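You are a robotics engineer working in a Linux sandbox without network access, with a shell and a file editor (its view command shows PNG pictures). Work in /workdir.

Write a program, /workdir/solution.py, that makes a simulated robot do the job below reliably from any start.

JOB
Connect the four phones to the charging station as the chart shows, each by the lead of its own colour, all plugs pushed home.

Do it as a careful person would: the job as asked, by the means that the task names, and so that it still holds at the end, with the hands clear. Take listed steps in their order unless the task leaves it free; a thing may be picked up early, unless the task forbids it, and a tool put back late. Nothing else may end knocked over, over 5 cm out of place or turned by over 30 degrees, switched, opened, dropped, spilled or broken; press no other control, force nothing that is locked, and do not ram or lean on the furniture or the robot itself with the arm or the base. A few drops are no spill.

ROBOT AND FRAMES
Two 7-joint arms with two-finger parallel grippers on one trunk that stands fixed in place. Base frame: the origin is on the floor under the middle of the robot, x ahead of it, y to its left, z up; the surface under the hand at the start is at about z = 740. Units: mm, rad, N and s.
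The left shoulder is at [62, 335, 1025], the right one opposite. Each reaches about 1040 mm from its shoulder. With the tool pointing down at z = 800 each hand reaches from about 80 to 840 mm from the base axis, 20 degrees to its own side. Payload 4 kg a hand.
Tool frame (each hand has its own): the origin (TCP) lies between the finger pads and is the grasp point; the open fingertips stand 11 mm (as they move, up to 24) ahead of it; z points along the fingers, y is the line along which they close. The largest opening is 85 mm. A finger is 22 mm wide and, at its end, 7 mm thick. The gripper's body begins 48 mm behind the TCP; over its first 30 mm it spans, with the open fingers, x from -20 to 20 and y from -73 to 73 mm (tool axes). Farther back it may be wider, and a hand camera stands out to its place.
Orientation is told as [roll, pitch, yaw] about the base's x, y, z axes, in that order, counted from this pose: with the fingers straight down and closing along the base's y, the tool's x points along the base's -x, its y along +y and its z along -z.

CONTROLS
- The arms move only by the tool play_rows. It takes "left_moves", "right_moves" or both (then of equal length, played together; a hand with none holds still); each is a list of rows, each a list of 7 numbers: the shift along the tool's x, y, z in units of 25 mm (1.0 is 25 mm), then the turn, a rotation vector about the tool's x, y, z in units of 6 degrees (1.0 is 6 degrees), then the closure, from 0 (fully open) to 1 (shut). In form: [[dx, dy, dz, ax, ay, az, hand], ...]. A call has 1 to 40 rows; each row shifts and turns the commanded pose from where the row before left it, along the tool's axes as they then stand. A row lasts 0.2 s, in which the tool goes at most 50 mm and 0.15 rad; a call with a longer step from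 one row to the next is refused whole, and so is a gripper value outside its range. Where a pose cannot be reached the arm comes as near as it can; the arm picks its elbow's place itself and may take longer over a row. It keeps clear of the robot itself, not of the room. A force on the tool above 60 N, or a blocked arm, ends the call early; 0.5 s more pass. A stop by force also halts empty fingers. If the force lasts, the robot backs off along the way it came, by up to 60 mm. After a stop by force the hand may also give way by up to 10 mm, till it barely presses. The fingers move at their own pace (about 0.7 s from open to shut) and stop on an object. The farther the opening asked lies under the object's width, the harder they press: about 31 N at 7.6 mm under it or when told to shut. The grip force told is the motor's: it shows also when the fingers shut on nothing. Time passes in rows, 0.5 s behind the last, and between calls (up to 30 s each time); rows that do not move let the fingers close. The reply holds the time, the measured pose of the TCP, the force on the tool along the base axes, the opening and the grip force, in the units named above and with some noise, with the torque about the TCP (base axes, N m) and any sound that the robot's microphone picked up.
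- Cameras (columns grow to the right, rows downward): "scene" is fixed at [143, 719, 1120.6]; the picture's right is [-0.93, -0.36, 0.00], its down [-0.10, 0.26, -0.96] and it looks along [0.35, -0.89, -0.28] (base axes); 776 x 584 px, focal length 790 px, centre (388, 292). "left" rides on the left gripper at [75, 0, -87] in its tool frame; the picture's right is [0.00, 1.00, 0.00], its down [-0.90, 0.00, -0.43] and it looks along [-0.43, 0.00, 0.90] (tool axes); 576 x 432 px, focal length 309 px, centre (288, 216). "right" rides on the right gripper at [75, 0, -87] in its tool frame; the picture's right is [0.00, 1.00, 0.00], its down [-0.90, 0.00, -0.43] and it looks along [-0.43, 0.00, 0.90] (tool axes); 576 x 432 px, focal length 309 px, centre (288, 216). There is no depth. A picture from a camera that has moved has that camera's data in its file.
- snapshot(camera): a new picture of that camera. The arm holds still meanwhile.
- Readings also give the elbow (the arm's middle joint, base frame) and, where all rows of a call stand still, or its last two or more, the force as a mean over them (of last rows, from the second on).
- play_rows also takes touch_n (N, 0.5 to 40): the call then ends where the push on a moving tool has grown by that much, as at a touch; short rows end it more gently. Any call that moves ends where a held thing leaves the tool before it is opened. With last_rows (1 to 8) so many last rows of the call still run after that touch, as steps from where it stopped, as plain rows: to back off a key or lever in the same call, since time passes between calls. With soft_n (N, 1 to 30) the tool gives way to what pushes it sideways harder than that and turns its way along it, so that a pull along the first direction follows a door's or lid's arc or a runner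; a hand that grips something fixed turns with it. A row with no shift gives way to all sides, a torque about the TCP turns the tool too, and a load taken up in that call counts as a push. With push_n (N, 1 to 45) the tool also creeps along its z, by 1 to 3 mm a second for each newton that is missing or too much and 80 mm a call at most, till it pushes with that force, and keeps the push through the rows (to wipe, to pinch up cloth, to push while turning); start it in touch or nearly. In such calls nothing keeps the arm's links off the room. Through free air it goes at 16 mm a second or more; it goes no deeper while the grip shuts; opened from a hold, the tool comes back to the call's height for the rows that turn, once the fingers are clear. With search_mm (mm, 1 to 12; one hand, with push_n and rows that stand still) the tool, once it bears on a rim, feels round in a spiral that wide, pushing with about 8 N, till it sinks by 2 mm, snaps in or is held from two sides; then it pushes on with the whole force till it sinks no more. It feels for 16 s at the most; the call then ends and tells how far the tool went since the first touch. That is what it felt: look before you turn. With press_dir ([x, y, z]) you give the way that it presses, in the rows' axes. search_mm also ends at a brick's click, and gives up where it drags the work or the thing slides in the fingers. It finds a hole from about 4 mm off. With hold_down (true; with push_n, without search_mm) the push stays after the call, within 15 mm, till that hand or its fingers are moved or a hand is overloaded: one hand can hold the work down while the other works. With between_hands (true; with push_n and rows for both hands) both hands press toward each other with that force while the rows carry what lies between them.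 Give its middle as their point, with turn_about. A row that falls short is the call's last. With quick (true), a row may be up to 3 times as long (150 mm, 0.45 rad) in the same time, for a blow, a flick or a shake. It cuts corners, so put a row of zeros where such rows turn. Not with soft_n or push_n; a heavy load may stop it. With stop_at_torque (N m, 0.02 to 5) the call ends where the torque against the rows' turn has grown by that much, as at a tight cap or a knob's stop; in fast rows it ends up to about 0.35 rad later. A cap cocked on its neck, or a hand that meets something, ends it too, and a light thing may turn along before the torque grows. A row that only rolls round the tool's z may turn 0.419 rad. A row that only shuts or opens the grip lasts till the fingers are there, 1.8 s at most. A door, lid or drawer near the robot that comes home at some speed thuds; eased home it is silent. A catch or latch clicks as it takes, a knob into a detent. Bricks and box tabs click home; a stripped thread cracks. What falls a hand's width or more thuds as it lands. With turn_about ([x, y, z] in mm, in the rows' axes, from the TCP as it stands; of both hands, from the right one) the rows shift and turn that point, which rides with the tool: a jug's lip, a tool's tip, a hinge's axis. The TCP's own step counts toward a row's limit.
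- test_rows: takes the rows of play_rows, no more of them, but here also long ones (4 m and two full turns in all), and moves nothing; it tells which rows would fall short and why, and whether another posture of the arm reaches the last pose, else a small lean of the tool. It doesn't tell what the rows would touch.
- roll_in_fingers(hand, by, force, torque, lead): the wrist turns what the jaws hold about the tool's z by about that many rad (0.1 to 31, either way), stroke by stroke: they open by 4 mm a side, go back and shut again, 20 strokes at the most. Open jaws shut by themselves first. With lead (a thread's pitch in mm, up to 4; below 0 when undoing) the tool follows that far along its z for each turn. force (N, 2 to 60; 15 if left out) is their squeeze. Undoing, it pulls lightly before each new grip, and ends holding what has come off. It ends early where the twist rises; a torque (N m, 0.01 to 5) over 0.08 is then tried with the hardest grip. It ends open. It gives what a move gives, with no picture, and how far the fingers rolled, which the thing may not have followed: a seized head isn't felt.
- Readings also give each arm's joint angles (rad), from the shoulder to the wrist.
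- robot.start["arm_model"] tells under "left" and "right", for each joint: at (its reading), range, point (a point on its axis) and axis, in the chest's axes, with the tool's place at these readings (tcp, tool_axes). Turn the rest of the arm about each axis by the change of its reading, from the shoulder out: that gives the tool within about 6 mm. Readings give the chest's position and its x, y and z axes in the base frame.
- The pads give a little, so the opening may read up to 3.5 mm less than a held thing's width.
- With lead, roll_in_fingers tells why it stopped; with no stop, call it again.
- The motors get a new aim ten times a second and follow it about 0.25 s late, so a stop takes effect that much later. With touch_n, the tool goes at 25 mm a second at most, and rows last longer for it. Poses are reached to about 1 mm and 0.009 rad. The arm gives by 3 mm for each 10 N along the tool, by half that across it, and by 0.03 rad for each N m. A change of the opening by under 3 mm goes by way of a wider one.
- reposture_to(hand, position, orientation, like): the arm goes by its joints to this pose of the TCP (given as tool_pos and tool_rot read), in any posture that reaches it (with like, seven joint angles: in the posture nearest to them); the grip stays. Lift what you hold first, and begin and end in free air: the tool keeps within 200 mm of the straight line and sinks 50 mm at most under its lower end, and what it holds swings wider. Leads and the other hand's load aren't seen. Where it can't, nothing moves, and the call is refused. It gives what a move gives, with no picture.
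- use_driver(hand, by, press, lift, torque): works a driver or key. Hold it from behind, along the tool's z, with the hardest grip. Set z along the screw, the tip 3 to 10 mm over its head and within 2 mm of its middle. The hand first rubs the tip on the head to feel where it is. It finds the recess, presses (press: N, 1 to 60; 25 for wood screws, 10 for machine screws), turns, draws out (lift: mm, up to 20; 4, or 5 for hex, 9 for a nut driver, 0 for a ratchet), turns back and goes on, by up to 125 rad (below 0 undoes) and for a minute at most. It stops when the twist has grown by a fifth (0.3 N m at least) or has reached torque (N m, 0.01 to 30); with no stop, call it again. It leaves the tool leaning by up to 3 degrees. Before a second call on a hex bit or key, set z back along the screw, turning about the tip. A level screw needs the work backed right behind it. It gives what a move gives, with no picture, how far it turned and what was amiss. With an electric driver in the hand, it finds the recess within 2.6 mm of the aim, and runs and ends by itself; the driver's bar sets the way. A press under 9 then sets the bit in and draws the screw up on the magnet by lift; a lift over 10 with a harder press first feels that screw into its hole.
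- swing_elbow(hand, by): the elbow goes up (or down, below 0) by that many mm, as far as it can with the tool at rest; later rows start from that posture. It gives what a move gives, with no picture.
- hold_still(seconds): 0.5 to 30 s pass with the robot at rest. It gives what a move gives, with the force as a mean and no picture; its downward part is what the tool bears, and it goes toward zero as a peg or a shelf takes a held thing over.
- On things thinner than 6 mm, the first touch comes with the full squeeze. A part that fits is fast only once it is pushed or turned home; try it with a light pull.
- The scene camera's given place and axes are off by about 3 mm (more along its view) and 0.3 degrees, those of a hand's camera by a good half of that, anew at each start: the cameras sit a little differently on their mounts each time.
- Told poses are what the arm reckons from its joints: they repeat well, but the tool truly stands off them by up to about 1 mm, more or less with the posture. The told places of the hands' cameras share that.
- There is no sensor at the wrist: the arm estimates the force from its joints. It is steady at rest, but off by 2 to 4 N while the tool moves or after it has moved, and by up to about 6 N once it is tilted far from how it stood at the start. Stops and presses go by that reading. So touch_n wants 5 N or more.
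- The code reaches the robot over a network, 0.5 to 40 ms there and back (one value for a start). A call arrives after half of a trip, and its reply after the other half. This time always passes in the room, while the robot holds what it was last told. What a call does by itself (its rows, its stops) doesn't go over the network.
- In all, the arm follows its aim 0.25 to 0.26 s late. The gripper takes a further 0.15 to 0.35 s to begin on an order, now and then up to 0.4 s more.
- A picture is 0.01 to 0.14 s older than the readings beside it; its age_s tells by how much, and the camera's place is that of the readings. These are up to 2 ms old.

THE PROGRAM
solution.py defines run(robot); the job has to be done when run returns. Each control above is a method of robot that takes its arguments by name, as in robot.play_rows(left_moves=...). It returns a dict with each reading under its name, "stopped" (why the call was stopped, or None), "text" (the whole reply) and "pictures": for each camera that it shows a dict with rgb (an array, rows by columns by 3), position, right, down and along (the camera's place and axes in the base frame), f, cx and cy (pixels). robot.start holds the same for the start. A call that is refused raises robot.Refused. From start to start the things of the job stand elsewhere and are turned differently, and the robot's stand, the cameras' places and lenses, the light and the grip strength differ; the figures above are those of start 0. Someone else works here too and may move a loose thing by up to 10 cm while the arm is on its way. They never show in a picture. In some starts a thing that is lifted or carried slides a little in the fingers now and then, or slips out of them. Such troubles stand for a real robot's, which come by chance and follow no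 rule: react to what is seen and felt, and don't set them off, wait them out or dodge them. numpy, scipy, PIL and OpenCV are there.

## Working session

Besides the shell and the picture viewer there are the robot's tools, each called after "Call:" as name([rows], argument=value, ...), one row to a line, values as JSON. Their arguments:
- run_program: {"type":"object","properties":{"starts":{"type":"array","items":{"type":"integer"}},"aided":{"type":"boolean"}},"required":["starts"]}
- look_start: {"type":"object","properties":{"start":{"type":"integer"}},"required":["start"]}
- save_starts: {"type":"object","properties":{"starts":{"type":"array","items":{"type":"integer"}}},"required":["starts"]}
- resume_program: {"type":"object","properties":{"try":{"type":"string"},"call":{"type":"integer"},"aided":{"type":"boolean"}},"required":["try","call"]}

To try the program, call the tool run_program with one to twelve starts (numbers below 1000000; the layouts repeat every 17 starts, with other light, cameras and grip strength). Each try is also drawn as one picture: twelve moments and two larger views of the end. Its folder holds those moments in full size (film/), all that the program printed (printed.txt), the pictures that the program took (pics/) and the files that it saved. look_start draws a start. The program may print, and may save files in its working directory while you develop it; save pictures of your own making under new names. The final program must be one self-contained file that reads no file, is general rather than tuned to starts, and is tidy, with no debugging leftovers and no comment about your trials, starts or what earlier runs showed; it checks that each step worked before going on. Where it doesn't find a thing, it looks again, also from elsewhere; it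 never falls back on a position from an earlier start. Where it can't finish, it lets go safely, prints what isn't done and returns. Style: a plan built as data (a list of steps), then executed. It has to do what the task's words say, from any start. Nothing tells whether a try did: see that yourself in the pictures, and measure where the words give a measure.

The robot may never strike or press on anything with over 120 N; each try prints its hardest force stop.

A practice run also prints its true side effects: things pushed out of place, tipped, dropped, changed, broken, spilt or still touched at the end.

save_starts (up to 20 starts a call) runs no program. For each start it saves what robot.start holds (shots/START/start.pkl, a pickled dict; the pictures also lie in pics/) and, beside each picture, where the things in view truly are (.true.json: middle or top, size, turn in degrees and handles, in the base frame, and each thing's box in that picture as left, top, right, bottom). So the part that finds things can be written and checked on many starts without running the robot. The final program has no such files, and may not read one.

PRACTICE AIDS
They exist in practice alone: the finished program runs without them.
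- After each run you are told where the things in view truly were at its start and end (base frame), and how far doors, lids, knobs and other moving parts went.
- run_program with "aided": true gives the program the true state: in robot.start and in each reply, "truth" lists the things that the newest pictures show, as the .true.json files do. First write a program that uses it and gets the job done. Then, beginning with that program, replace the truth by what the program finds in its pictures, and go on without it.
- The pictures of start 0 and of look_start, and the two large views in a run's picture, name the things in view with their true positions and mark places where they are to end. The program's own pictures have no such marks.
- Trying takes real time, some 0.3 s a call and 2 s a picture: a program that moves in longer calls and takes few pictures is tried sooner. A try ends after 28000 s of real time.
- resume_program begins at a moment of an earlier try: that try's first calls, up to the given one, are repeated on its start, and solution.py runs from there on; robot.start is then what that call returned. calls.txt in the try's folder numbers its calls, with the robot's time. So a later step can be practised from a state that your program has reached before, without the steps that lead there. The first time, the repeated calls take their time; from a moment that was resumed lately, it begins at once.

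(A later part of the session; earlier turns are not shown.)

```bash
cd /workdir && wc -l src/*.py dev/* && cat src/p1_head.py src/p2_view.py src/p3_arm.py
```

```text
  123 src/p1_head.py
   84 src/p2_view.py
  136 src/p3_arm.py
  134 src/p4_bench.py
  208 src/p5_leads.py
  176 src/p6_plan.py
  126 src/p7_hand.py
  211 src/p8_job.py
   37 dev/base0.py
   44 dev/base1.py
   15 dev/e1.py
   24 dev/e2.py
   49 dev/e3.py
   55 dev/e4.py
   55 dev/e5.py
   38 dev/e6.py
   20 dev/e7.py
    7 dev/ed.py
   30 dev/fitrod.py
   20 dev/geo.py
   53 dev/hook.py
    2 dev/lg.sh
   10 dev/maps.py
   20 dev/mont.py
   34 dev/off.py
 1711 total
"""Connect four phones to a charging station, each by the lead of its colour, as a chart shows.

The robot finds the station and the phones, reads the chart and then repeats: map the leads,
plan an order of plug moves that does not tangle them, carry out the first step, check it.

Once the station is found, all poses are in its frame: the origin is on the table under the
middle of its front, x points into it, y to the left, z up. Units: mm, rad, N.
"""
import heapq
import itertools
from collections import Counter, namedtuple
from dataclasses import dataclass, replace
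from functools import cache, cached_property

import cv2
import numpy as np
from scipy import ndimage, optimize
from scipy.spatial import cKDTree
from scipy.spatial.transform import Rotation

# ---------------------------------------------------------------- the robot

SIDE = {"left": 1, "right": -1}
TOOL_DOWN = np.diag([-1.0, 1.0, -1.0])
CAMERA_IN_TOOL = np.array([75.0, 0.0, -87.0])
ELBOW_OUT = [-0.9, 0.55, -1.1, 1.5, 0.45, 1.4, 2.6]
SHOULDER = (62.0, 335.0)
EASY_REACH = 690.0              # from the shoulder, with the tool pointing down
TABLE_HEIGHT = 740.0
CLEAR_HEIGHT = 100.0            # of the TCP, with the fingers above all that stands on the table
FULL_OPENING = 85.3
FINGERTIP = 24.0                # ahead of the TCP, with the fingers nearly shut
FINGER_HALF_WIDTH = 11.0
FINGER_THICKNESS = 7.0
PAD_END, PAD_FAR, PAD_NEAR = 11.0, -11.0, 9.0   # edges of an open pad that its camera sees

# ---------------------------------------------------------------- the things

HUES = {                        # chroma of each colour, seen against the grey-blue mat
    "red": (0.85, -0.40, -0.45),
    "green": (-0.36, 0.46, -0.10),
    "yellow": (0.54, 0.14, -0.68),
    "blue": (-0.45, -0.05, 0.50),
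}
COLOURS = tuple(HUES)

Shape = namedtuple("Shape", "width height body metal rim socket_z")
SHAPES = {                      # each kind of plug, and the socket that takes it
    "wide": Shape(16.0, 8.0, 26.0, 9.0, (14.5, 6.7), 33.8),
    "slim": Shape(12.0, 6.5, 24.0, 6.5, (10.5, 4.6), 30.9),
}
OTHER_END = {"wide": "slim", "slim": "wide"}
GRIP_BACK = 3.2                 # the fingers hold a plug this far behind the middle of its body
PORT_PITCH = 32.0
PORT_COUNT = 5
PHONE_SIZE = (140.0, 66.0)
PHONE_TOP = 37.0
STATION_HALF_WIDTH = 80.0
BENCH_HALF_WIDTH = 250.0        # of the station with its phone holders
CABLE_LENGTH = 372.0
CABLE_POINTS = 63               # by which a cable's course is told
CABLE_RADIUS = 1.8


class Trouble(Exception):
    """A step did not work out."""


class Awkward(Trouble):
    """A plug can't be taken as it lies."""


# ---------------------------------------------------------------- geometry

def turn(yaw=0.0, pitch=0.0, roll=0.0):
    return Rotation.from_euler("xyz", [roll, pitch, yaw]).as_matrix()


def tool_axes(yaw=0.0, pitch=0.0, roll=0.0):
    return turn(yaw, pitch, roll) @ TOOL_DOWN


def heading(yaw):
    return np.stack([np.cos(yaw), np.sin(yaw)], axis=-1)


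def bearing(vector):
    return np.arctan2(vector[..., 1], vector[..., 0])


def wrap(angle):
    return (angle + np.pi) % (2 * np.pi) - np.pi


def grid(*ranges):
    """All combinations of the given values, the coordinates in the last axis."""
    return np.stack(np.meshgrid(*ranges, indexing="ij"), axis=-1).astype(float)


def span(half, step):
    return np.linspace(-half, half, 2 * int(round(half / step)) + 1)


def resampled(line, count):
    """So many evenly spaced points along a line of points."""
    run = np.r_[0, np.cumsum(np.linalg.norm(np.diff(line, axis=0), axis=1))]
    return np.stack([np.interp(np.linspace(0, run[-1], count), run, values) for values in line.T], axis=1)


def maximise(score, start, steps):
    """The local maximum of score near start, and its value."""
    start = np.asarray(start, float)
    simplex = np.vstack([start, start + np.diag(steps)])
    best = optimize.minimize(lambda x: -score(x), start, method="Nelder-Mead",
                             options={"initial_simplex": simplex, "xatol": 2e-3, "fatol": 1e-4})
    return best.x, -best.fun


def lookup(image, pixels, outside=0.0):
    """Interpolated values of a one-channel image at (column, row) positions."""
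    return ndimage.map_coordinates(image, [pixels[..., 1], pixels[..., 0]], order=1, cval=outside)


# ---------------------------------------------------------------- pictures

class View:
    """A picture with its camera; the rows of axes are the camera's right, down and along."""

    def __init__(self, rgb, position, axes, focal, centre, mat=None):
        self.rgb, self.position, self.axes = np.asarray(rgb, np.float32), position, axes
        self.focal, self.centre = focal, np.asarray(centre) - 0.5
        self.grey = self.rgb.mean(axis=2)
        self.mat = np.median(self.rgb[:len(rgb) // 2], axis=(0, 1)) if mat is None else mat
        self.strength = self.colour_strength()
        self.label = np.where(self.strength.max(axis=0) > 0.45, self.strength.argmax(axis=0), -1)

    def colour_strength(self):
        """For each colour, an image that is about 1 where it shows and 0 elsewhere."""
        relative = cv2.GaussianBlur(self.rgb, (0, 0), 0.5) / self.mat
        mean = relative.mean(axis=2, keepdims=True)
        chroma = (relative - mean) / (mean + 0.15)
        hues = np.array(list(HUES.values()))
        sizes = np.linalg.norm(hues, axis=1)
        along = chroma @ hues.T / sizes
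        fits = along > 0.87 * np.linalg.norm(chroma, axis=2, keepdims=True)
        return np.moveaxis(along / sizes * fits, 2, 0).astype(np.float32)

    def project(self, points):
        local = (points - self.position) @ self.axes.T
        return self.centre + self.focal * local[..., :2] / np.maximum(local[..., 2:], 1.0)

    def at_height(self, pixels, z):
        """Where the rays through these pixels meet the level z."""
        rays = (pixels - self.centre) / self.focal @ self.axes[:2] + self.axes[2]
        return self.position + rays * ((z - self.position[2]) / rays[..., 2])[..., None]

    def sample(self, image, points, outside=0.0):
        return lookup(image, self.project(points), outside)

    def shows(self, points, labels):
        """1 where a point shows in the colour of its label, -1 where it has none, 0 if it is hidden."""
        column, row = np.moveaxis(np.rint(self.project(points)).astype(int), -1, 0)
        rows, columns = self.label.shape
        between_fingers = (np.abs(column - columns / 2) < 0.15 * columns) & (row < 0.88 * rows)
        seen = (column >= 0) & (column < columns) & (row >= 0) & ((row < 0.57 * rows) | between_fingers)
        row, column = row * seen, column * seen
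        exact = self.label[row, column]
        return seen * np.select([exact == labels, self.near[labels, row, column], exact < 0], [1.0, 0.6, -1.0])

    @cached_property
    def near(self):
        """For each colour, the pixels that have it or lie next to one that has."""
        return ndimage.maximum_filter(self.label == np.arange(len(COLOURS))[:, None, None], (1, 5, 5))


def mount_error(view, opening):
    """How far the camera truly sits off its told place, from the edges of the open finger pads.

    The view is in tool axes. Gives the shift and the turn, or None if the pads don't stand out.
    """
    half = opening / 2
    edges = [([(x, half, PAD_END) for x in np.linspace(-6, 8, 12)], (-1.0, -0.2)),
             ([(PAD_FAR, half, z) for z in np.linspace(-20, 4, 16)], (-0.9, 0.4)),
             ([(PAD_NEAR, half + y, PAD_END) for y in np.linspace(1, 6, 8)], (0.0, -1.0))]
    points = np.array([(x, s * y, z) for s in (1, -1) for line, _ in edges for x, y, z in line])
    outward = np.array([(s * u, v) for s in (1, -1) for line, (u, v) in edges for _ in line])

    def contrast(error, grey, reach):
        seen = (points - view.position - error[:3]) @ roll_of(error) + view.position
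        pixels = view.project(seen)
        return lookup(grey, pixels + reach * outward) - lookup(grey, pixels - reach * outward)

    def roll_of(error):
        return Rotation.from_rotvec(view.axes[2] * error[3] / 100).as_matrix()

    level = np.median(view.grey[:len(view.grey) // 2])
    grey = np.minimum(view.grey / level, 1.3)
    coarse, fine = (cv2.GaussianBlur(grey, (0, 0), blur) for blur in (2.5, 0.9))
    guesses = grid(span(6, 1.5), span(6, 1.5), span(9, 1.5), [0]).reshape(-1, 4)
    error = max(guesses, key=lambda e: contrast(e, coarse, 3).mean())
    error, _ = maximise(lambda e: contrast(e, coarse, 3).mean(), error, [1, 1, 1, 0.5])
    error, _ = maximise(lambda e: contrast(e, fine, 1).mean(), error, [0.3, 0.3, 0.3, 0.3])
    if np.mean(contrast(error, fine, 1) > 0.08) < 0.85:
        return None
    return error[:3], roll_of(error)


# ---------------------------------------------------------------- the arms

def pose_of(place, yaw=0.0, pitch=0.0, roll=0.0, point=(0.0, 0.0, 0.0)):
    """The pose (x, y, z, yaw, pitch, roll) that brings a point of the tool to a place."""
    return np.r_[np.asarray(place, float) - tool_axes(yaw, pitch, roll) @ point, yaw, pitch, roll]


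def camera_at(place, yaw=0.0, pitch=0.0):
    return pose_of(place, yaw, pitch, point=CAMERA_IN_TOOL)


def fingertips_at(spot, height, yaw=0.0):
    return pose_of([spot[0], spot[1], height + FINGERTIP], yaw)


def shifted(pose, x=0.0, y=0.0, z=0.0):
    return pose + [x, y, z, 0, 0, 0]


def raised(pose):
    return shifted(pose, z=max(CLEAR_HEIGHT - pose[2], 0))


class Arm:
    """One arm with its camera. It keeps count of the commanded pose, which no reading tells."""

    def __init__(self, robot, side):
        self.robot, self.side, self.sign = robot, side, SIDE[side]
        self.reading = robot.start
        self.origin, self.frame = np.array([0.0, 0.0, TABLE_HEIGHT]), np.eye(3)
        self.camera_shift, self.camera_turn, self.mat = np.zeros(3), np.eye(3), None
        self.opening = self.width
        self.aim = np.zeros(6)
        self.aim = self.pose

    def set_frame(self, origin, yaw):
        """Count poses from a new frame, itself given in the present one."""
        self.aim[:3] = (self.aim[:3] - origin) @ turn(yaw)
        self.aim[3] -= yaw
        self.origin, self.frame = self.origin + self.frame @ origin, self.frame @ turn(yaw)

    @property
    def pose(self):
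        roll, pitch, yaw = self.reading[f"{self.side}_tool_rot"]
        yaw = self.aim[3] + wrap(yaw - bearing(self.frame[:, 0]) - self.aim[3])
        place = (self.reading[f"{self.side}_tool_pos"] - self.origin) @ self.frame
        return np.r_[place, yaw, pitch, roll]

    @property
    def width(self):
        return self.reading[f"{self.side}_width"]

    def place_of(self, point):
        """Where a point that rides with the tool is now."""
        pose = self.pose
        return pose[:3] + tool_axes(*pose[3:]) @ point

    def stretch(self, spot):
        """The level distance from the shoulder to a spot."""
        in_base = self.origin[:2] + self.frame[:2, :2] @ spot[:2]
        return np.hypot(in_base[0] - SHOULDER[0], in_base[1] - self.sign * SHOULDER[1])

    def rows_through(self, poses, step, swing=0.14):
        rows, last = [], self.aim
        closure = float(np.clip(1 - self.opening / FULL_OPENING, 0, 1))
        for pose in poses:
            change = pose - last
            count = max(np.linalg.norm(change[:3]) / step, np.abs(change[3:]).sum() / swing)
            for here in np.linspace(last, pose, int(count) + 2)[1:]:
                axes = tool_axes(*last[3:])
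                spin = Rotation.from_matrix(axes.T @ tool_axes(*here[3:])).as_rotvec(degrees=True)
                rows.append([*((here - last)[:3] @ axes / 25).tolist(), *(spin / 6).tolist(), closure])
                last = here
        return rows

    def can_go(self, *poses):
        rows = self.rows_through(poses, 100.0, 0.5)[:40]
        return "fall short" not in self.robot.test_rows(**{f"{self.side}_moves": rows})["text"]

    def go(self, *poses, opening=None, step=45.0, pressing=False):
        """Move through the poses; True if nothing stopped the arm or held it back."""
        self.opening = self.opening if opening is None else opening
        rows = self.rows_through(poses, step)
        for first in range(0, len(rows), 40):
            self.reading = self.robot.play_rows(**{f"{self.side}_moves": rows[first:first + 40]})
            if self.reading["stopped"] or "out of reach" in self.reading["text"]:
                self.aim[3] = (self.aim[3] + poses[-1][3]) / 2
                self.aim = self.pose
                return False
        self.aim = poses[-1].copy()
        if pressing:
            return True
        error = self.pose - self.aim
        if np.linalg.norm(error[:3]) > 5.0 or np.abs(error[3:]).max() > 0.04:
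            self.aim = self.pose
            return False
        return True

    def travel(self, pose, opening=None):
        """Go to a pose by way of a height that clears the bench."""
        if self.aim[2] < CLEAR_HEIGHT - 5:
            self.go(raised(self.aim), step=25.0)
        way = [raised(pose), pose] if pose[2] < CLEAR_HEIGHT else [pose]
        return self.go(*way, opening=opening)

    def park(self):
        """Stand clear with the elbow outward, where the joints have most room."""
        place = np.array([470.0, self.sign * 470.0, 1060.0])
        pose = pose_of((place - self.origin) @ self.frame, -bearing(self.frame[:, 0]))
        if np.allclose(self.aim, pose):
            return
        if self.aim[2] < 250:
            self.travel(pose, FULL_OPENING)
        self.reading = self.robot.reposture_to(hand=self.side, position=place.tolist(),
                                               orientation=[0.0, 0.0, 0.0], like=ELBOW_OUT)
        self.aim = pose

    def grip(self, opening):
        self.go(self.aim, opening=opening, pressing=True)

    def look(self, in_tool_axes=False):
        picture = self.robot.snapshot(camera=self.side)["pictures"][self.side]
        pose = self.pose
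        tool = tool_axes(*pose[3:])
        position = ((picture["position"] - self.origin) @ self.frame - pose[:3]) @ tool
        axes = np.array([picture[name] for name in ("right", "down", "along")]) @ self.frame @ tool
        position, axes = position + self.camera_shift, axes @ self.camera_turn.T
        if not in_tool_axes:
            position, axes = pose[:3] + tool @ position, axes @ tool.T
        return View(picture["rgb"], position, axes, picture["f"], (picture["cx"], picture["cy"]), self.mat)

    def look_from(self, place, yaw=0.0, pitch=0.0):
        self.travel(camera_at(place, yaw, pitch), FULL_OPENING)
        return self.look()
```

```bash
cd /workdir && cat src/p4_bench.py
```

```text
# ---------------------------------------------------------------- station, phones and chart

def outline(length, width, count):
    """Points along the sides of a centred rectangle, and their outward normals."""
    points, normals = [], []
    for s in (1, -1):
        for t in np.linspace(-0.38, 0.38, count):
            points += [(t * length, s * width / 2), (s * length / 2, t * width)]
            normals += [(0, s), (s, 0)]
    return np.array(points), np.array(normals, float)


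def level(points, z):
    return np.concatenate([points, np.full(points.shape[:-1] + (1,), z)], axis=-1)


def find_phone(view, colour):
    """The socket's spot and the yaw of the phone whose case is a ring of this colour, or None."""
    ring, normals = outline(PHONE_SIZE[0] - 3, PHONE_SIZE[1] - 3, 14)
    own = np.clip(view.strength[COLOURS.index(colour)] * 1.6, 0, 1)
    dark = (view.grey < 0.7 * view.mat.mean()).astype(np.float32)
    spots = view.position[:2] + grid(np.arange(-150, 550, 2), span(500, 2))
    flat_own, flat_dark = (view.sample(image, level(spots, PHONE_TOP)) for image in (own, dark))
    flat_own = cv2.dilate(flat_own, np.ones((3, 3)))
    screen = cv2.blur(flat_dark, (15, 45))
    best, guess = 0.0, None
    for yaw in span(0.7, 0.05):
        kernel = np.zeros((81, 81), np.float32)
        cells = np.rint(ring @ turn(yaw)[:2, :2].T / 2 + 40).astype(int)
        kernel[cells[:, 0], cells[:, 1]] = 1 / len(ring)
        match = cv2.filter2D(flat_own, -1, kernel) * (0.7 + 0.3 * screen)
        if match.max() > best:
            best, guess = match.max(), np.r_[spots.reshape(-1, 2)[match.argmax()], yaw]
    if best < 0.55:
        return None
    smooth = cv2.GaussianBlur(own, (0, 0), 1.0)

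    def inner_edge(pose):
        case, glass = ((ring + inset * normals) @ turn(pose[2])[:2, :2].T + pose[:2] for inset in (-0.5, -4.5))
        return np.mean(view.sample(smooth, level(case, PHONE_TOP)) - view.sample(smooth, level(glass, PHONE_TOP)))

    pose, _ = maximise(inner_edge, guess, [2, 2, 0.03])
    return pose[:2] - heading(pose[2]) * PHONE_SIZE[0] / 2, pose[2]


def rim_score(view, kind, centres, yaw=0.0):
    """How well a thin light rim of an empty socket shows round each of the centres."""
    points, normals = outline(*SHAPES[kind].rim, 7)
    pale = np.log(view.rgb.min(axis=2) + 20)
    inner, rim, outer = (
        view.sample(pale, centres[..., None, :] + (points + reach * normals) @ turn(yaw)[:, 1:].T)
        for reach in (-1.3, 0.0, 1.3))
    return np.tanh(2 * np.minimum(rim - inner, 2 * (rim - outer))).mean(axis=-1)


def find_socket(view, kind, near):
    """The place of the empty socket near where it is expected, or None. A phone may have slid."""
    places = near + grid(span(7.5, 0.3) - 1.5, span(4.5, 0.3), [0]).reshape(-1, 3)
    scores = rim_score(view, kind, places)
    find_socket.score = scores.max()
    return places[scores.argmax()] if scores.max() > 0.3 else None


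def port_offsets():
    """The ports' places along the station's front, from the left."""
    return PORT_PITCH * ((PORT_COUNT - 1) / 2 - np.arange(PORT_COUNT))


def find_station(view):
    """The origin and yaw of the station's frame from a view of its row of ports, or None."""
    def score(spots, yaw=0.0, scale=1.0):
        ports = grid([0], scale * port_offsets(), [SHAPES["wide"].socket_z]).reshape(-1, 3)
        return rim_score(view, "wide", level(spots, 0)[..., None, :] + ports @ turn(yaw).T, yaw)

    spots = grid(span(14, 0.5), span(12, 0.5)).reshape(-1, 2)
    guesses = spots[np.argsort(score(spots).mean(axis=1))[-6:]]
    fits = [maximise(lambda p: score(p[:2], *p[2:]).mean(), [*guess, 0, 1], [0.5, 0.5, 0.01, 0.01])
            for guess in guesses]
    (*spot, yaw, scale), _ = max(fits, key=lambda fit: fit[1])
    return (np.r_[spot, 0], yaw) if score(np.array(spot), yaw, scale).min() > 0.15 else None


def glyph(image):
    """The last light character in a dark image, at a set size, or None."""
    image = (image - image.min()) / (np.percentile(image, 98) - image.min() + 1e-6)
    light = image > 0.55
    runs, count = ndimage.label(light.sum(axis=0) > 1)
    if not count:
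        return None
    columns = np.flatnonzero(runs == count)
    rows = np.flatnonzero(light[:, columns].any(axis=1))
    cut = image[rows[0]:rows[-1] + 1, columns[0]:columns[-1] + 1]
    cut = cv2.GaussianBlur(cv2.resize(cut, (16, 28)), (0, 0), 1.2)
    return (cut - cut.mean()) / (np.linalg.norm(cut - cut.mean()) + 1e-6)


def port_numerals(view):
    """The numeral over each of the station's ports."""
    patch = grid([0], -span(9, 0.25), SHAPES["wide"].socket_z + 16.3 - span(8.8, 0.25))[0]
    return [glyph(view.sample(view.grey, patch + [0, offset, 0]).T) for offset in port_offsets()]


def chart_labels(view):
    """For each dark label on the chart: the colour of the line that leads to it, and its numeral."""
    grey, label = view.grey[::-1, ::-1].copy(), view.label[::-1, ::-1].astype(np.float32)
    dark = (grey < 0.5 * cv2.dilate(cv2.blur(grey, (3, 3)), np.ones((31, 31)))) & (label < 0)
    dark = cv2.morphologyEx(ndimage.binary_fill_holes(dark).astype(np.uint8), cv2.MORPH_OPEN, np.ones((11, 11)))
    for contour in cv2.findContours(dark, cv2.RETR_EXTERNAL, cv2.CHAIN_APPROX_NONE)[0]:
        points = contour[:, 0].astype(np.float32)
        corners = points[[(points @ way).argmax() for way in ((-1, -1), (1, -1), (1, 1), (-1, 1))]]
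        width, height = np.linalg.norm(corners[1] - corners[0]), np.linalg.norm(corners[2] - corners[1])
        if height < 14 or not 1.8 < width / height < 4.2 or cv2.contourArea(contour) < 0.85 * width * height:
            continue
        upright = cv2.getPerspectiveTransform(corners, np.float32([(60, 0), (260, 0), (260, 72), (60, 72)]))
        line = cv2.warpPerspective(label, upright, (260, 72), flags=cv2.INTER_NEAREST, borderValue=-1)[22:50, :50]
        shares = [np.mean(line == index) for index in range(len(COLOURS))]
        text = cv2.warpPerspective(grey, upright, (260, 72))[4:-4, 66:-6]
        ground, letters = np.percentile(text[12:-12, 20:-20], [15, 85])
        numeral = glyph(text)
        if max(shares) > 0.1 and letters > 2 * ground + 20 and numeral is not None:
            yield COLOURS[int(np.argmax(shares))], numeral


def read_chart(view, numerals):
    """Colour -> index of the port, for the rows of the chart that can be read beyond doubt."""
    chart = {}
    for colour, numeral in chart_labels(view):
        likeness = np.array([np.sum(numeral * other) for other in numerals])
        second, best = np.sort(likeness)[-2:]
        if best > 0.7 and best > second + 0.1:
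            chart[colour] = int(likeness.argmax())
    return chart
```

```bash
cd /workdir && cat src/p5_leads.py src/p6_plan.py
```

```text
# ---------------------------------------------------------------- seeing the leads

MAP_CORNER, MAP_SIZE = np.array([-380.0, -420.0]), (450, 860)


@dataclass
class Plug:
    colour: str
    kind: str
    centre: np.ndarray          # of the coloured body
    yaw: float                  # the way the metal tip points
    plugged: bool = False

    @property
    def shape(self):
        return SHAPES[self.kind]

    def spot(self, along, across=0.0):
        return self.centre[:2] + turn(self.yaw)[:2, :2] @ (along, across)

    @property
    def tail(self):
        return self.spot(-self.shape.body / 2)

    @property
    def points(self):
        """Spots that cover the plug."""
        shape = self.shape
        along = np.linspace(-shape.body / 2, shape.body / 2 + shape.metal - 2, 6)
        local = grid(along, span(shape.width / 2 - CABLE_RADIUS, 5)).reshape(-1, 2)
        return self.centre[:2] + local @ turn(self.yaw)[:2, :2].T

    def __str__(self):
        return f"the {self.kind} {self.colour} plug"


@dataclass(eq=False)
class Lead:
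    plugs: dict                 # by kind
    course: np.ndarray          # of the cable, from the wide plug to the slim one

    def course_from(self, kind):
        return self.course if kind == "wide" else self.course[::-1]

    @cached_property
    def points(self):
        return np.vstack([self.course, *(plug.points for plug in self.plugs.values())])


def colour_clouds(views):
    """For each colour, the points in space where it shows: each pixel at the height that fits the other views."""
    heights = np.arange(CABLE_RADIUS, 72, 3)
    points, labels = [], []
    for view in views:
        pixels = np.argwhere(view.label >= 0)[:, ::-1]
        own = view.label[view.label >= 0]
        ray = np.stack([view.at_height(pixels, z) for z in heights])
        votes = np.maximum(sum(other.shows(ray, own) for other in views if other is not view), 0)
        points.append(ray[(votes - 0.01 * heights[:, None]).argmax(axis=0), np.arange(len(own))])
        labels.append(own)
    points, labels = np.concatenate(points), np.concatenate(labels)
    cells = points[:, :2] - MAP_CORNER
    on_phones = (points[:, 0] > -2) & (np.abs(points[:, 1]) < BENCH_HALF_WIDTH)
    keep = np.all((cells >= 0) & (cells < np.array(MAP_SIZE) - 1), axis=1) & ~on_phones
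    return {colour: points[keep & (labels == index)] for index, colour in enumerate(COLOURS)}


def from_above(cloud):
    """A map of millimetre cells, 1 where the cloud has points."""
    image = np.zeros(MAP_SIZE[::-1], np.float32)
    cells = np.rint(cloud[:, :2] - MAP_CORNER).astype(int)
    image[cells[:, 1], cells[:, 0]] = 1
    return cv2.morphologyEx(image, cv2.MORPH_CLOSE, np.ones((3, 3)))


def phone_slide(cloud, socket):
    """How far the phone with this socket has been drawn out of its holder."""
    image, half = cv2.dilate(from_above(cloud), np.ones((7, 3))), PHONE_SIZE[1] / 2 - 1.5
    for slide in range(100, 5, -1):
        parts = [grid([1 - slide], span(half - 5, 1)), grid(np.arange(2 - slide, -3), [-half, half])]
        if all(lookup(image, part + socket[:2] - MAP_CORNER).mean() > 0.85 for part in parts):
            return slide
    return 0


def is_seen(views, plug):
    """Whether the views show the plug's colour where its body should be."""
    points = plug.centre + grid(span(8, 4), span(3, 3), [0]).reshape(-1, 3)
    votes = np.array([view.shows(points, COLOURS.index(plug.colour)) for view in views])
    return np.sum(votes > 0) > 2 * np.sum(votes < 0)


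def find_plug(cloud, colour, kind, other=None):
    """The best match in the cloud for a plug's body with its cable leaving it, away from the other plug."""
    length, width = SHAPES[kind].body / 2, SHAPES[kind].width / 2
    parts = [(grid(span(length - 1, 3), span(width - 0.5, 2.5)), 1.0),
             (grid(span(length, 3), [-width - 4, width + 4]), -0.5),
             (grid([length + 4, length + 7], span(width, 2.5)), -0.25),
             (grid(span(6, 2) - length - 10, [0]), 0.3),
             (grid(span(4, 4) - length - 9, [-6.5, 6.5]), -0.15)]
    stencil = np.concatenate([part.reshape(-1, 2) for part, _ in parts])
    weights = np.concatenate([np.full(part.size // 2, 2 * weight / part.size) for part, weight in parts])
    image = from_above(cloud)
    cells = 2.0 * np.argwhere(cv2.blur(image, (9, 9))[::2, ::2] > 0.68)[:, ::-1]
    if other:
        cells = cells[np.linalg.norm(cells + MAP_CORNER - other.centre[:2], axis=1) > 12]
    if not len(cells):
        return None
    yaws = np.linspace(-np.pi, np.pi, 60, endpoint=False)
    scores = np.array([lookup(image, cells[:, None] + stencil @ turn(yaw)[:2, :2].T) @ weights for yaw in yaws])
    best_yaw, best_cell = np.unravel_index(scores.argmax(), scores.shape)
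    if scores.max() < 0.7:
        return None
    spot = cells[best_cell] + MAP_CORNER
    top = np.median(cloud[np.linalg.norm(cloud[:, :2] - spot, axis=1) < 7, 2])
    return Plug(colour, kind, np.r_[spot, max(top, SHAPES[kind].height / 2)], yaws[best_yaw])


def fit_body(views, plug, freedom):
    """The centre, yaw and pitch at which the plug's body best fills its colour in the views.

    freedom tells how far each of the five may stray. Also gives the share that is filled.
    """
    index, shape = COLOURS.index(plug.colour), plug.shape
    corners = grid([-0.5, 0.5], [-0.5, 0.5], [-0.5, 0.5]).reshape(-1, 3) * (shape.body, shape.width, shape.height)
    patches = []
    for view in views:
        size = 22 * view.focal / np.linalg.norm(plug.centre - view.position)
        pixels = (np.rint(view.project(plug.centre)) + grid(*[np.arange(-int(size), size)] * 2)).reshape(-1, 2)
        own = np.clip(view.strength[index] / 0.85, 0, 1) - 0.5
        patches.append((view, pixels, lookup(own * np.isin(view.label, (-1, index)), pixels)))

    def overlaps(pose):
        for view, pixels, own in patches:
            hull = cv2.convexHull(view.project(pose[:3] + corners @ turn(*pose[3:]).T).astype(np.float32))[:, 0]
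            normals = heading(bearing(np.roll(hull, -1, axis=0) - hull) - np.pi / 2)
            outside = (normals @ pixels.T - np.sum(normals * hull, axis=1, keepdims=True)).max(axis=0)
            inside = 0.5 - 0.5 * np.tanh(outside)
            yield inside @ own, inside.sum()

    start, freedom = np.r_[plug.centre, plug.yaw, 0.0], np.asarray(freedom, float)
    free = np.diag(freedom)[freedom > 0]
    change, _ = maximise(lambda c: sum(gain for gain, _ in overlaps(start + c @ free)) - c @ c,
                         np.zeros(len(free)), np.full(len(free), 0.4))
    pose = start + change @ free
    return pose, min(0.5 + gain / area for gain, area in overlaps(pose))


def trace_cable(cloud, start, end):
    """The cable's course from one plug to the other: the smoothest line of its length along its colour."""
    stride, bends = 6.0, np.array([0.0, 0.08, -0.08, 0.2, -0.2, 0.4, -0.4, 0.7, -0.7])
    gap = cv2.distanceTransform(1 - from_above(cloud).astype(np.uint8), cv2.DIST_L2, 3)
    miss = cv2.GaussianBlur(np.minimum(gap, 5) + (gap > 0), (0, 0), 1.2)
    paths, yaws, costs = start.tail[None, None], np.array([start.yaw + np.pi]), np.zeros(1)
    best, course = np.inf, None
    for count in range(1, int(1.1 * CABLE_LENGTH / stride)):
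        yaws = (yaws[:, None] + bends).ravel()
        heads = np.repeat(paths[:, -1], len(bends), axis=0) + stride * heading(yaws)
        costs = (costs[:, None] + 8 * bends ** 2).ravel() + lookup(miss, heads - MAP_CORNER, 6.0)
        left = np.linalg.norm(heads - end.tail, axis=1)
        order = np.argsort(costs + np.maximum(left + count * stride - 1.1 * CABLE_LENGTH, 0))
        _, first = np.unique(np.rint(np.c_[heads / 3, wrap(yaws) / 0.25][order]) @ (1e6, 1e3, 1), return_index=True)
        keep = order[np.sort(first)[:500]]
        paths = np.concatenate([paths[keep // len(bends)], heads[keep, None]], axis=1)
        yaws, costs = yaws[keep], costs[keep]
        total = costs + 2 * left[keep] + 10 * np.abs(wrap(yaws - end.yaw)) + 0.3 * abs(count * stride - CABLE_LENGTH)
        if total.min() < best:
            best, course = total.min(), paths[total.argmin()]
    return resampled(np.vstack([course[:-1], end.tail]), CABLE_POINTS)


def crossings(first, second):
    """Where two courses cross: the index along the first, the index along the second, the sense."""
    def cross(a, b):
        return a[..., 0] * b[..., 1] - a[..., 1] * b[..., 0]

    along_first, along_second = np.diff(first, axis=0)[:, None], np.diff(second, axis=0)[None]
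    apart = second[None, :-1] - first[:-1, None]
    area = cross(along_first, along_second) + 1e-9
    s, t = cross(apart, along_second) / area, cross(apart, along_first) / area
    return [(i, j, int(np.sign(area[i, j]))) for i, j in np.argwhere((s >= 0) & (s < 1) & (t >= 0) & (t < 1))]


def prominence(views, cloud, colour, piece):
    """High for a piece of cable that is raised or shows unbroken, as the upper one at a crossing does."""
    middle = piece.mean(axis=0)
    height = np.median(cloud[np.argsort(np.linalg.norm(cloud[:, :2] - middle, axis=1))[:60], 2])
    view = min(views, key=lambda view: np.linalg.norm(view.position[:2] - middle))
    line = resampled(piece, 25)
    across = heading(bearing(piece[-1] - piece[0]) + np.pi / 2) * span(2.5, 0.5)[:, None, None]
    shown = view.sample(view.strength[COLOURS.index(colour)], level(line + across, height))
    return min(shown.max(axis=0).min(), 0.8) + max(height - 8, 0) / 6


def find_overlaps(views, clouds, leads):
    """(upper colour, lower colour) -> for each such crossing, its index along the lower and its sense."""
    overlaps = {pair: [] for pair in itertools.permutations(leads, 2)}
    for a, b in itertools.combinations(leads, 2):
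        for i, j, sense in crossings(leads[a].course, leads[b].course):
            of_a, of_b = (prominence(views, clouds[c], c, leads[c].course[max(k - 1, 0):k + 3])
                          for c, k in ((a, i), (b, j)))
            if of_a > of_b:
                overlaps[a, b].append((j, sense))
            else:
                overlaps[b, a].append((i, -sense))
    return overlaps


# ---------------------------------------------------------------- planning

Step = namedtuple("Step", "action colour kind")
Layout = namedtuple("Layout", "leads overlaps")

STIFFNESS = 30000.0             # of a cable against its friction on the mat
PLUG_DRAG = 6.0                 # a plug's friction against that of a piece of cable
REST, LIFTED = 1.0, 5
LONGEST_PULL = 150.0            # a plug can be drawn out from under what crosses its cable this near to it
NEAREST_TO_EDGE = -235.0        # a plug is left no nearer to the table's edge than this
LEAST_ROOM = 0.5                # beside each finger, to take hold of a plug


def after_move(lead, moved):
    """The lead as it should lie once one plug is carried to a new pose: a stiff cable with friction."""
    held, other, count = lead.plugs[moved.kind], lead.plugs[OTHER_END[moved.kind]], 16
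    line = np.vstack([resampled(lead.course_from(held.kind), count + 1), other.spot(other.shape.body / 2)])
    angles = np.unwrap(np.r_[held.yaw + np.pi, bearing(np.diff(line, axis=0))])[1:]
    lengths = np.r_[np.full(count, CABLE_LENGTH / count), other.shape.body]
    drag = np.r_[np.clip((np.arange(count - 1) - LIFTED) / 3, 0.02, 1), [1e3 if other.plugged else PLUG_DRAG] * 2]
    chain = np.tri(count + 1) * lengths
    bend = np.eye(count + 1) - np.eye(count + 1, k=-1)
    set_in = REST * np.pi / 7 * (np.abs(np.arange(count + 1) - count / 2) < 4) * (1 if held.kind == "wide" else -1)
    nodes = line[1:]
    for share in np.linspace(0, 1, int(np.linalg.norm(moved.tail - held.tail) / 15) + 4)[1:]:
        tail = held.tail + share * (moved.tail - held.tail)
        first = held.yaw + np.pi + share * wrap(moved.yaw - held.yaw)
        for slack in (8.0, 3.0, 1.0, 0.5, 0.5):
            slip = tail + chain @ heading(angles) - nodes
            weight = np.tile(drag / (np.linalg.norm(slip, axis=1) + slack), 2)
            slope = np.vstack([-chain * np.sin(angles), chain * np.cos(angles)])
            pull = slope.T @ (weight * slip.T.ravel()) + STIFFNESS / count * bend.T @ (np.diff(np.r_[first, angles]) - set_in)
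            change = np.linalg.solve(slope.T * weight @ slope + STIFFNESS / count * bend.T @ bend, -pull)
            angles = angles + change * min(1.0, 0.3 / (np.abs(change).max() + 1e-9))
        nodes = tail + chain @ heading(angles)
    if not other.plugged:
        other = replace(other, centre=np.r_[nodes[-2:].mean(axis=0), other.centre[2]], yaw=wrap(angles[-1]))
    course = resampled(np.vstack([moved.tail, nodes[:-1]]), 63)
    return Lead({moved.kind: moved, other.kind: other}, course if moved.kind == "wide" else course[::-1])


def seated(colour, kind, socket):
    """The plug as it sits when it is home in its socket."""
    return Plug(colour, kind, socket - [SHAPES[kind].body / 2, 0, 0], 0.0, True)


def obstacles(leads, plug):
    """Spots of all that is not this plug or the stretch of cable next to it."""
    own = leads[plug.colour]
    others = [lead.points for colour, lead in leads.items() if colour != plug.colour]
    return np.vstack([own.course_from(plug.kind)[20:], own.plugs[OTHER_END[plug.kind]].points, *others])


def room(spot, yaw, width, things):
    """How far from a thing of this width the fingers can open over a spot without meeting other things."""
    along, across = np.abs((things - spot) @ turn(yaw)[:2, :2]).T
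    beside = np.where(along < FINGER_HALF_WIDTH + CABLE_RADIUS + 1.5, across, np.inf).min() - CABLE_RADIUS
    corners = spot + grid([-11, 11], [-width / 2 - 13, width / 2 + 13]).reshape(-1, 2) @ turn(yaw)[:2, :2].T
    knuckles = spot + grid([-18, 18], [-50, 50]).reshape(-1, 2) @ turn(yaw)[:2, :2].T
    if np.any((corners[:, 0] > -3) & (np.abs(corners[:, 1]) < BENCH_HALF_WIDTH)):
        return -np.inf
    if np.any((knuckles[:, 0] > 4) & (np.abs(knuckles[:, 1]) < STATION_HALF_WIDTH)):
        return -np.inf
    return min(beside - width / 2 - FINGER_THICKNESS, 20.0)


def room_round(plug, things):
    return room(plug.spot(-GRIP_BACK), plug.yaw, plug.shape.width, things)


def from_end(kind, index):
    """The length of cable between a plug and a point of the course."""
    share = index / (CABLE_POINTS - 1)
    return CABLE_LENGTH * (share if kind == "wide" else 1 - share)


def covers(overlaps, colour, kind):
    """The leads that lie across the cable close to a plug, and how far from it."""
    found = [(upper, from_end(kind, index)) for (upper, lower), marks in overlaps.items()
             if lower == colour for index, _ in marks]
    return [(upper, length) for upper, length in found if length < LONGEST_PULL]


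def plan_steps(layout, sockets, awkward, failures):
    """The steps for the loose plugs, in the order that least drags, covers and hooks the other leads."""
    @cache
    def plugged_in(lead, kind):
        colour = lead.plugs[kind].colour
        return after_move(lead, seated(colour, kind, sockets[colour, kind]))

    @cache
    def meeting(moved, other):
        return crossings(moved.course, other.course), cKDTree(moved.course).query(other.course)[0].min()

    def outcome(leads, overlaps, colour, kind, cleared):
        """The cost of a move and the layout after it; crossings up to cleared are undone beforehand."""
        after, overlaps = plugged_in(leads[colour], kind), dict(overlaps)
        was, now = (lead.plugs[OTHER_END[kind]] for lead in (leads[colour], after))
        cost = 1.5 * max(abs(now.yaw) - max(abs(was.yaw), 0.6), 0) + np.linalg.norm(now.tail - was.tail) / 60
        cost += 4 * (not now.plugged and after.course[0, 1] < after.course[-1, 1] + 15)
        for other in (name for name in leads if name != colour):
            found, gap = meeting(after, leads[other])
            over, under, hooks = list(found), [], 0
            for index, sense in overlaps[other, colour]:
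                if from_end(kind, index) < cleared:
                    continue
                cost += 0.7 + 3 * max(1 - from_end(kind, index) / 200, 0)
                same = min((c for c in over if c[2] == -sense), key=lambda c: abs(c[0] - index), default=None)
                if same:
                    over.remove(same)
                hooks += 0 if same else sense
                under.append((same[0] if same else index, sense))
            cost += abs(hooks) * (6 + gap / 15) + 1.5 * bool(over and under)
            overlaps[other, colour] = under if found or hooks else []
            overlaps[colour, other] = [(index, sense) for _, index, sense in over]
        return cost, Layout({**leads, colour: after}, overlaps)

    def choices(leads, overlaps, colour, kind):
        plug, step = leads[colour].plugs[kind], Step("plug_in", colour, kind)
        space = -np.inf if (colour, kind) in awkward else room_round(plug, obstacles(leads, plug))
        buried = [length for _, length in covers(overlaps, colour, kind)]
        if space >= LEAST_ROOM:
            cost, after = outcome(leads, overlaps, colour, kind, 0)
            yield cost + max(1 - space / 12, 0), [step], after
        if space < LEAST_ROOM or buried:
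            cost, after = outcome(leads, overlaps, colour, kind, LONGEST_PULL)
            length = 50 + max(buried, default=0)
            cost += 0.8 + length / 100 + max(NEAREST_TO_EDGE - plug.spot(-length)[0], 0) / 6
            yield cost, [Step("pull_free", colour, kind), step], after

    def loose(leads):
        return [(colour, kind) for colour in leads for kind in SHAPES if not leads[colour].plugs[kind].plugged]

    beam = [(0.0, [], layout)]
    for depth in range(len(loose(layout.leads))):
        longer = [(total + (cost + 3 * failures[key] * (depth == 0)) * 0.97 ** depth, plan + steps, after)
                  for total, plan, state in beam for key in loose(state.leads)
                  for cost, steps, after in choices(*state, *key)]
        best = {}
        for entry in sorted(longer, key=lambda entry: entry[0]):
            best.setdefault((*entry[2].leads.values(), *map(len, entry[2].overlaps.values())), entry)
        beam = list(best.values())[:150]
    plan_steps.cost = beam[0][0]
    return beam[0][1]


def plan_pull(layout, plug):
    """Where to pinch a plug's cable, at what yaw, and the shift that brings the plug into the open."""
    things, above = obstacles(layout.leads, plug), covers(layout.overlaps, plug.colour, plug.kind)
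    course = layout.leads[plug.colour].course_from(plug.kind)
    foreign = [lead.points for colour, lead in layout.leads.items() if colour != plug.colour]
    first = 3 + int(max((length for _, length in above), default=0) / from_end("wide", 1))

    def pinch(index):
        return course[index], bearing(course[index - 2] - course[index + 2])

    def ease(index):
        space = room(*pinch(index), 2 * CABLE_RADIUS, np.vstack([course[index + 8:], *foreign]))
        return min(space, 6) + 5 * min(space + 2, 0) - 0.5 * abs(index - first) - 12 * (index < first)

    index = max(range(3, first + 12), key=ease)
    spot, yaw = pinch(index)
    end = np.vstack([plug.spot(plug.shape.body), course[:index:2]])

    def gain(shift):
        moved = replace(plug, centre=plug.centre + np.r_[shift, 0])
        left = sum(len(crossings(end + shift, layout.leads[upper].course)) for upper in dict(above))
        outside = max(NEAREST_TO_EDGE - moved.centre[0], -BENCH_HALF_WIDTH - 30 - moved.centre[1], 0)
        return np.clip(room_round(moved, things), -15, 12) - 25 * left - outside - np.linalg.norm(shift) / 10

    away = bearing(spot - plug.centre[:2])
    shifts = [length * heading(away + swerve) for swerve in (0, 0.3, -0.3, 0.6, -0.6) for length in range(20, 220, 8)]
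    shift = max(shifts, key=lambda shift: gain(shift) - 5 * abs(wrap(bearing(shift) - away)))
    return spot, yaw, shift + 8 * heading(bearing(shift))
```

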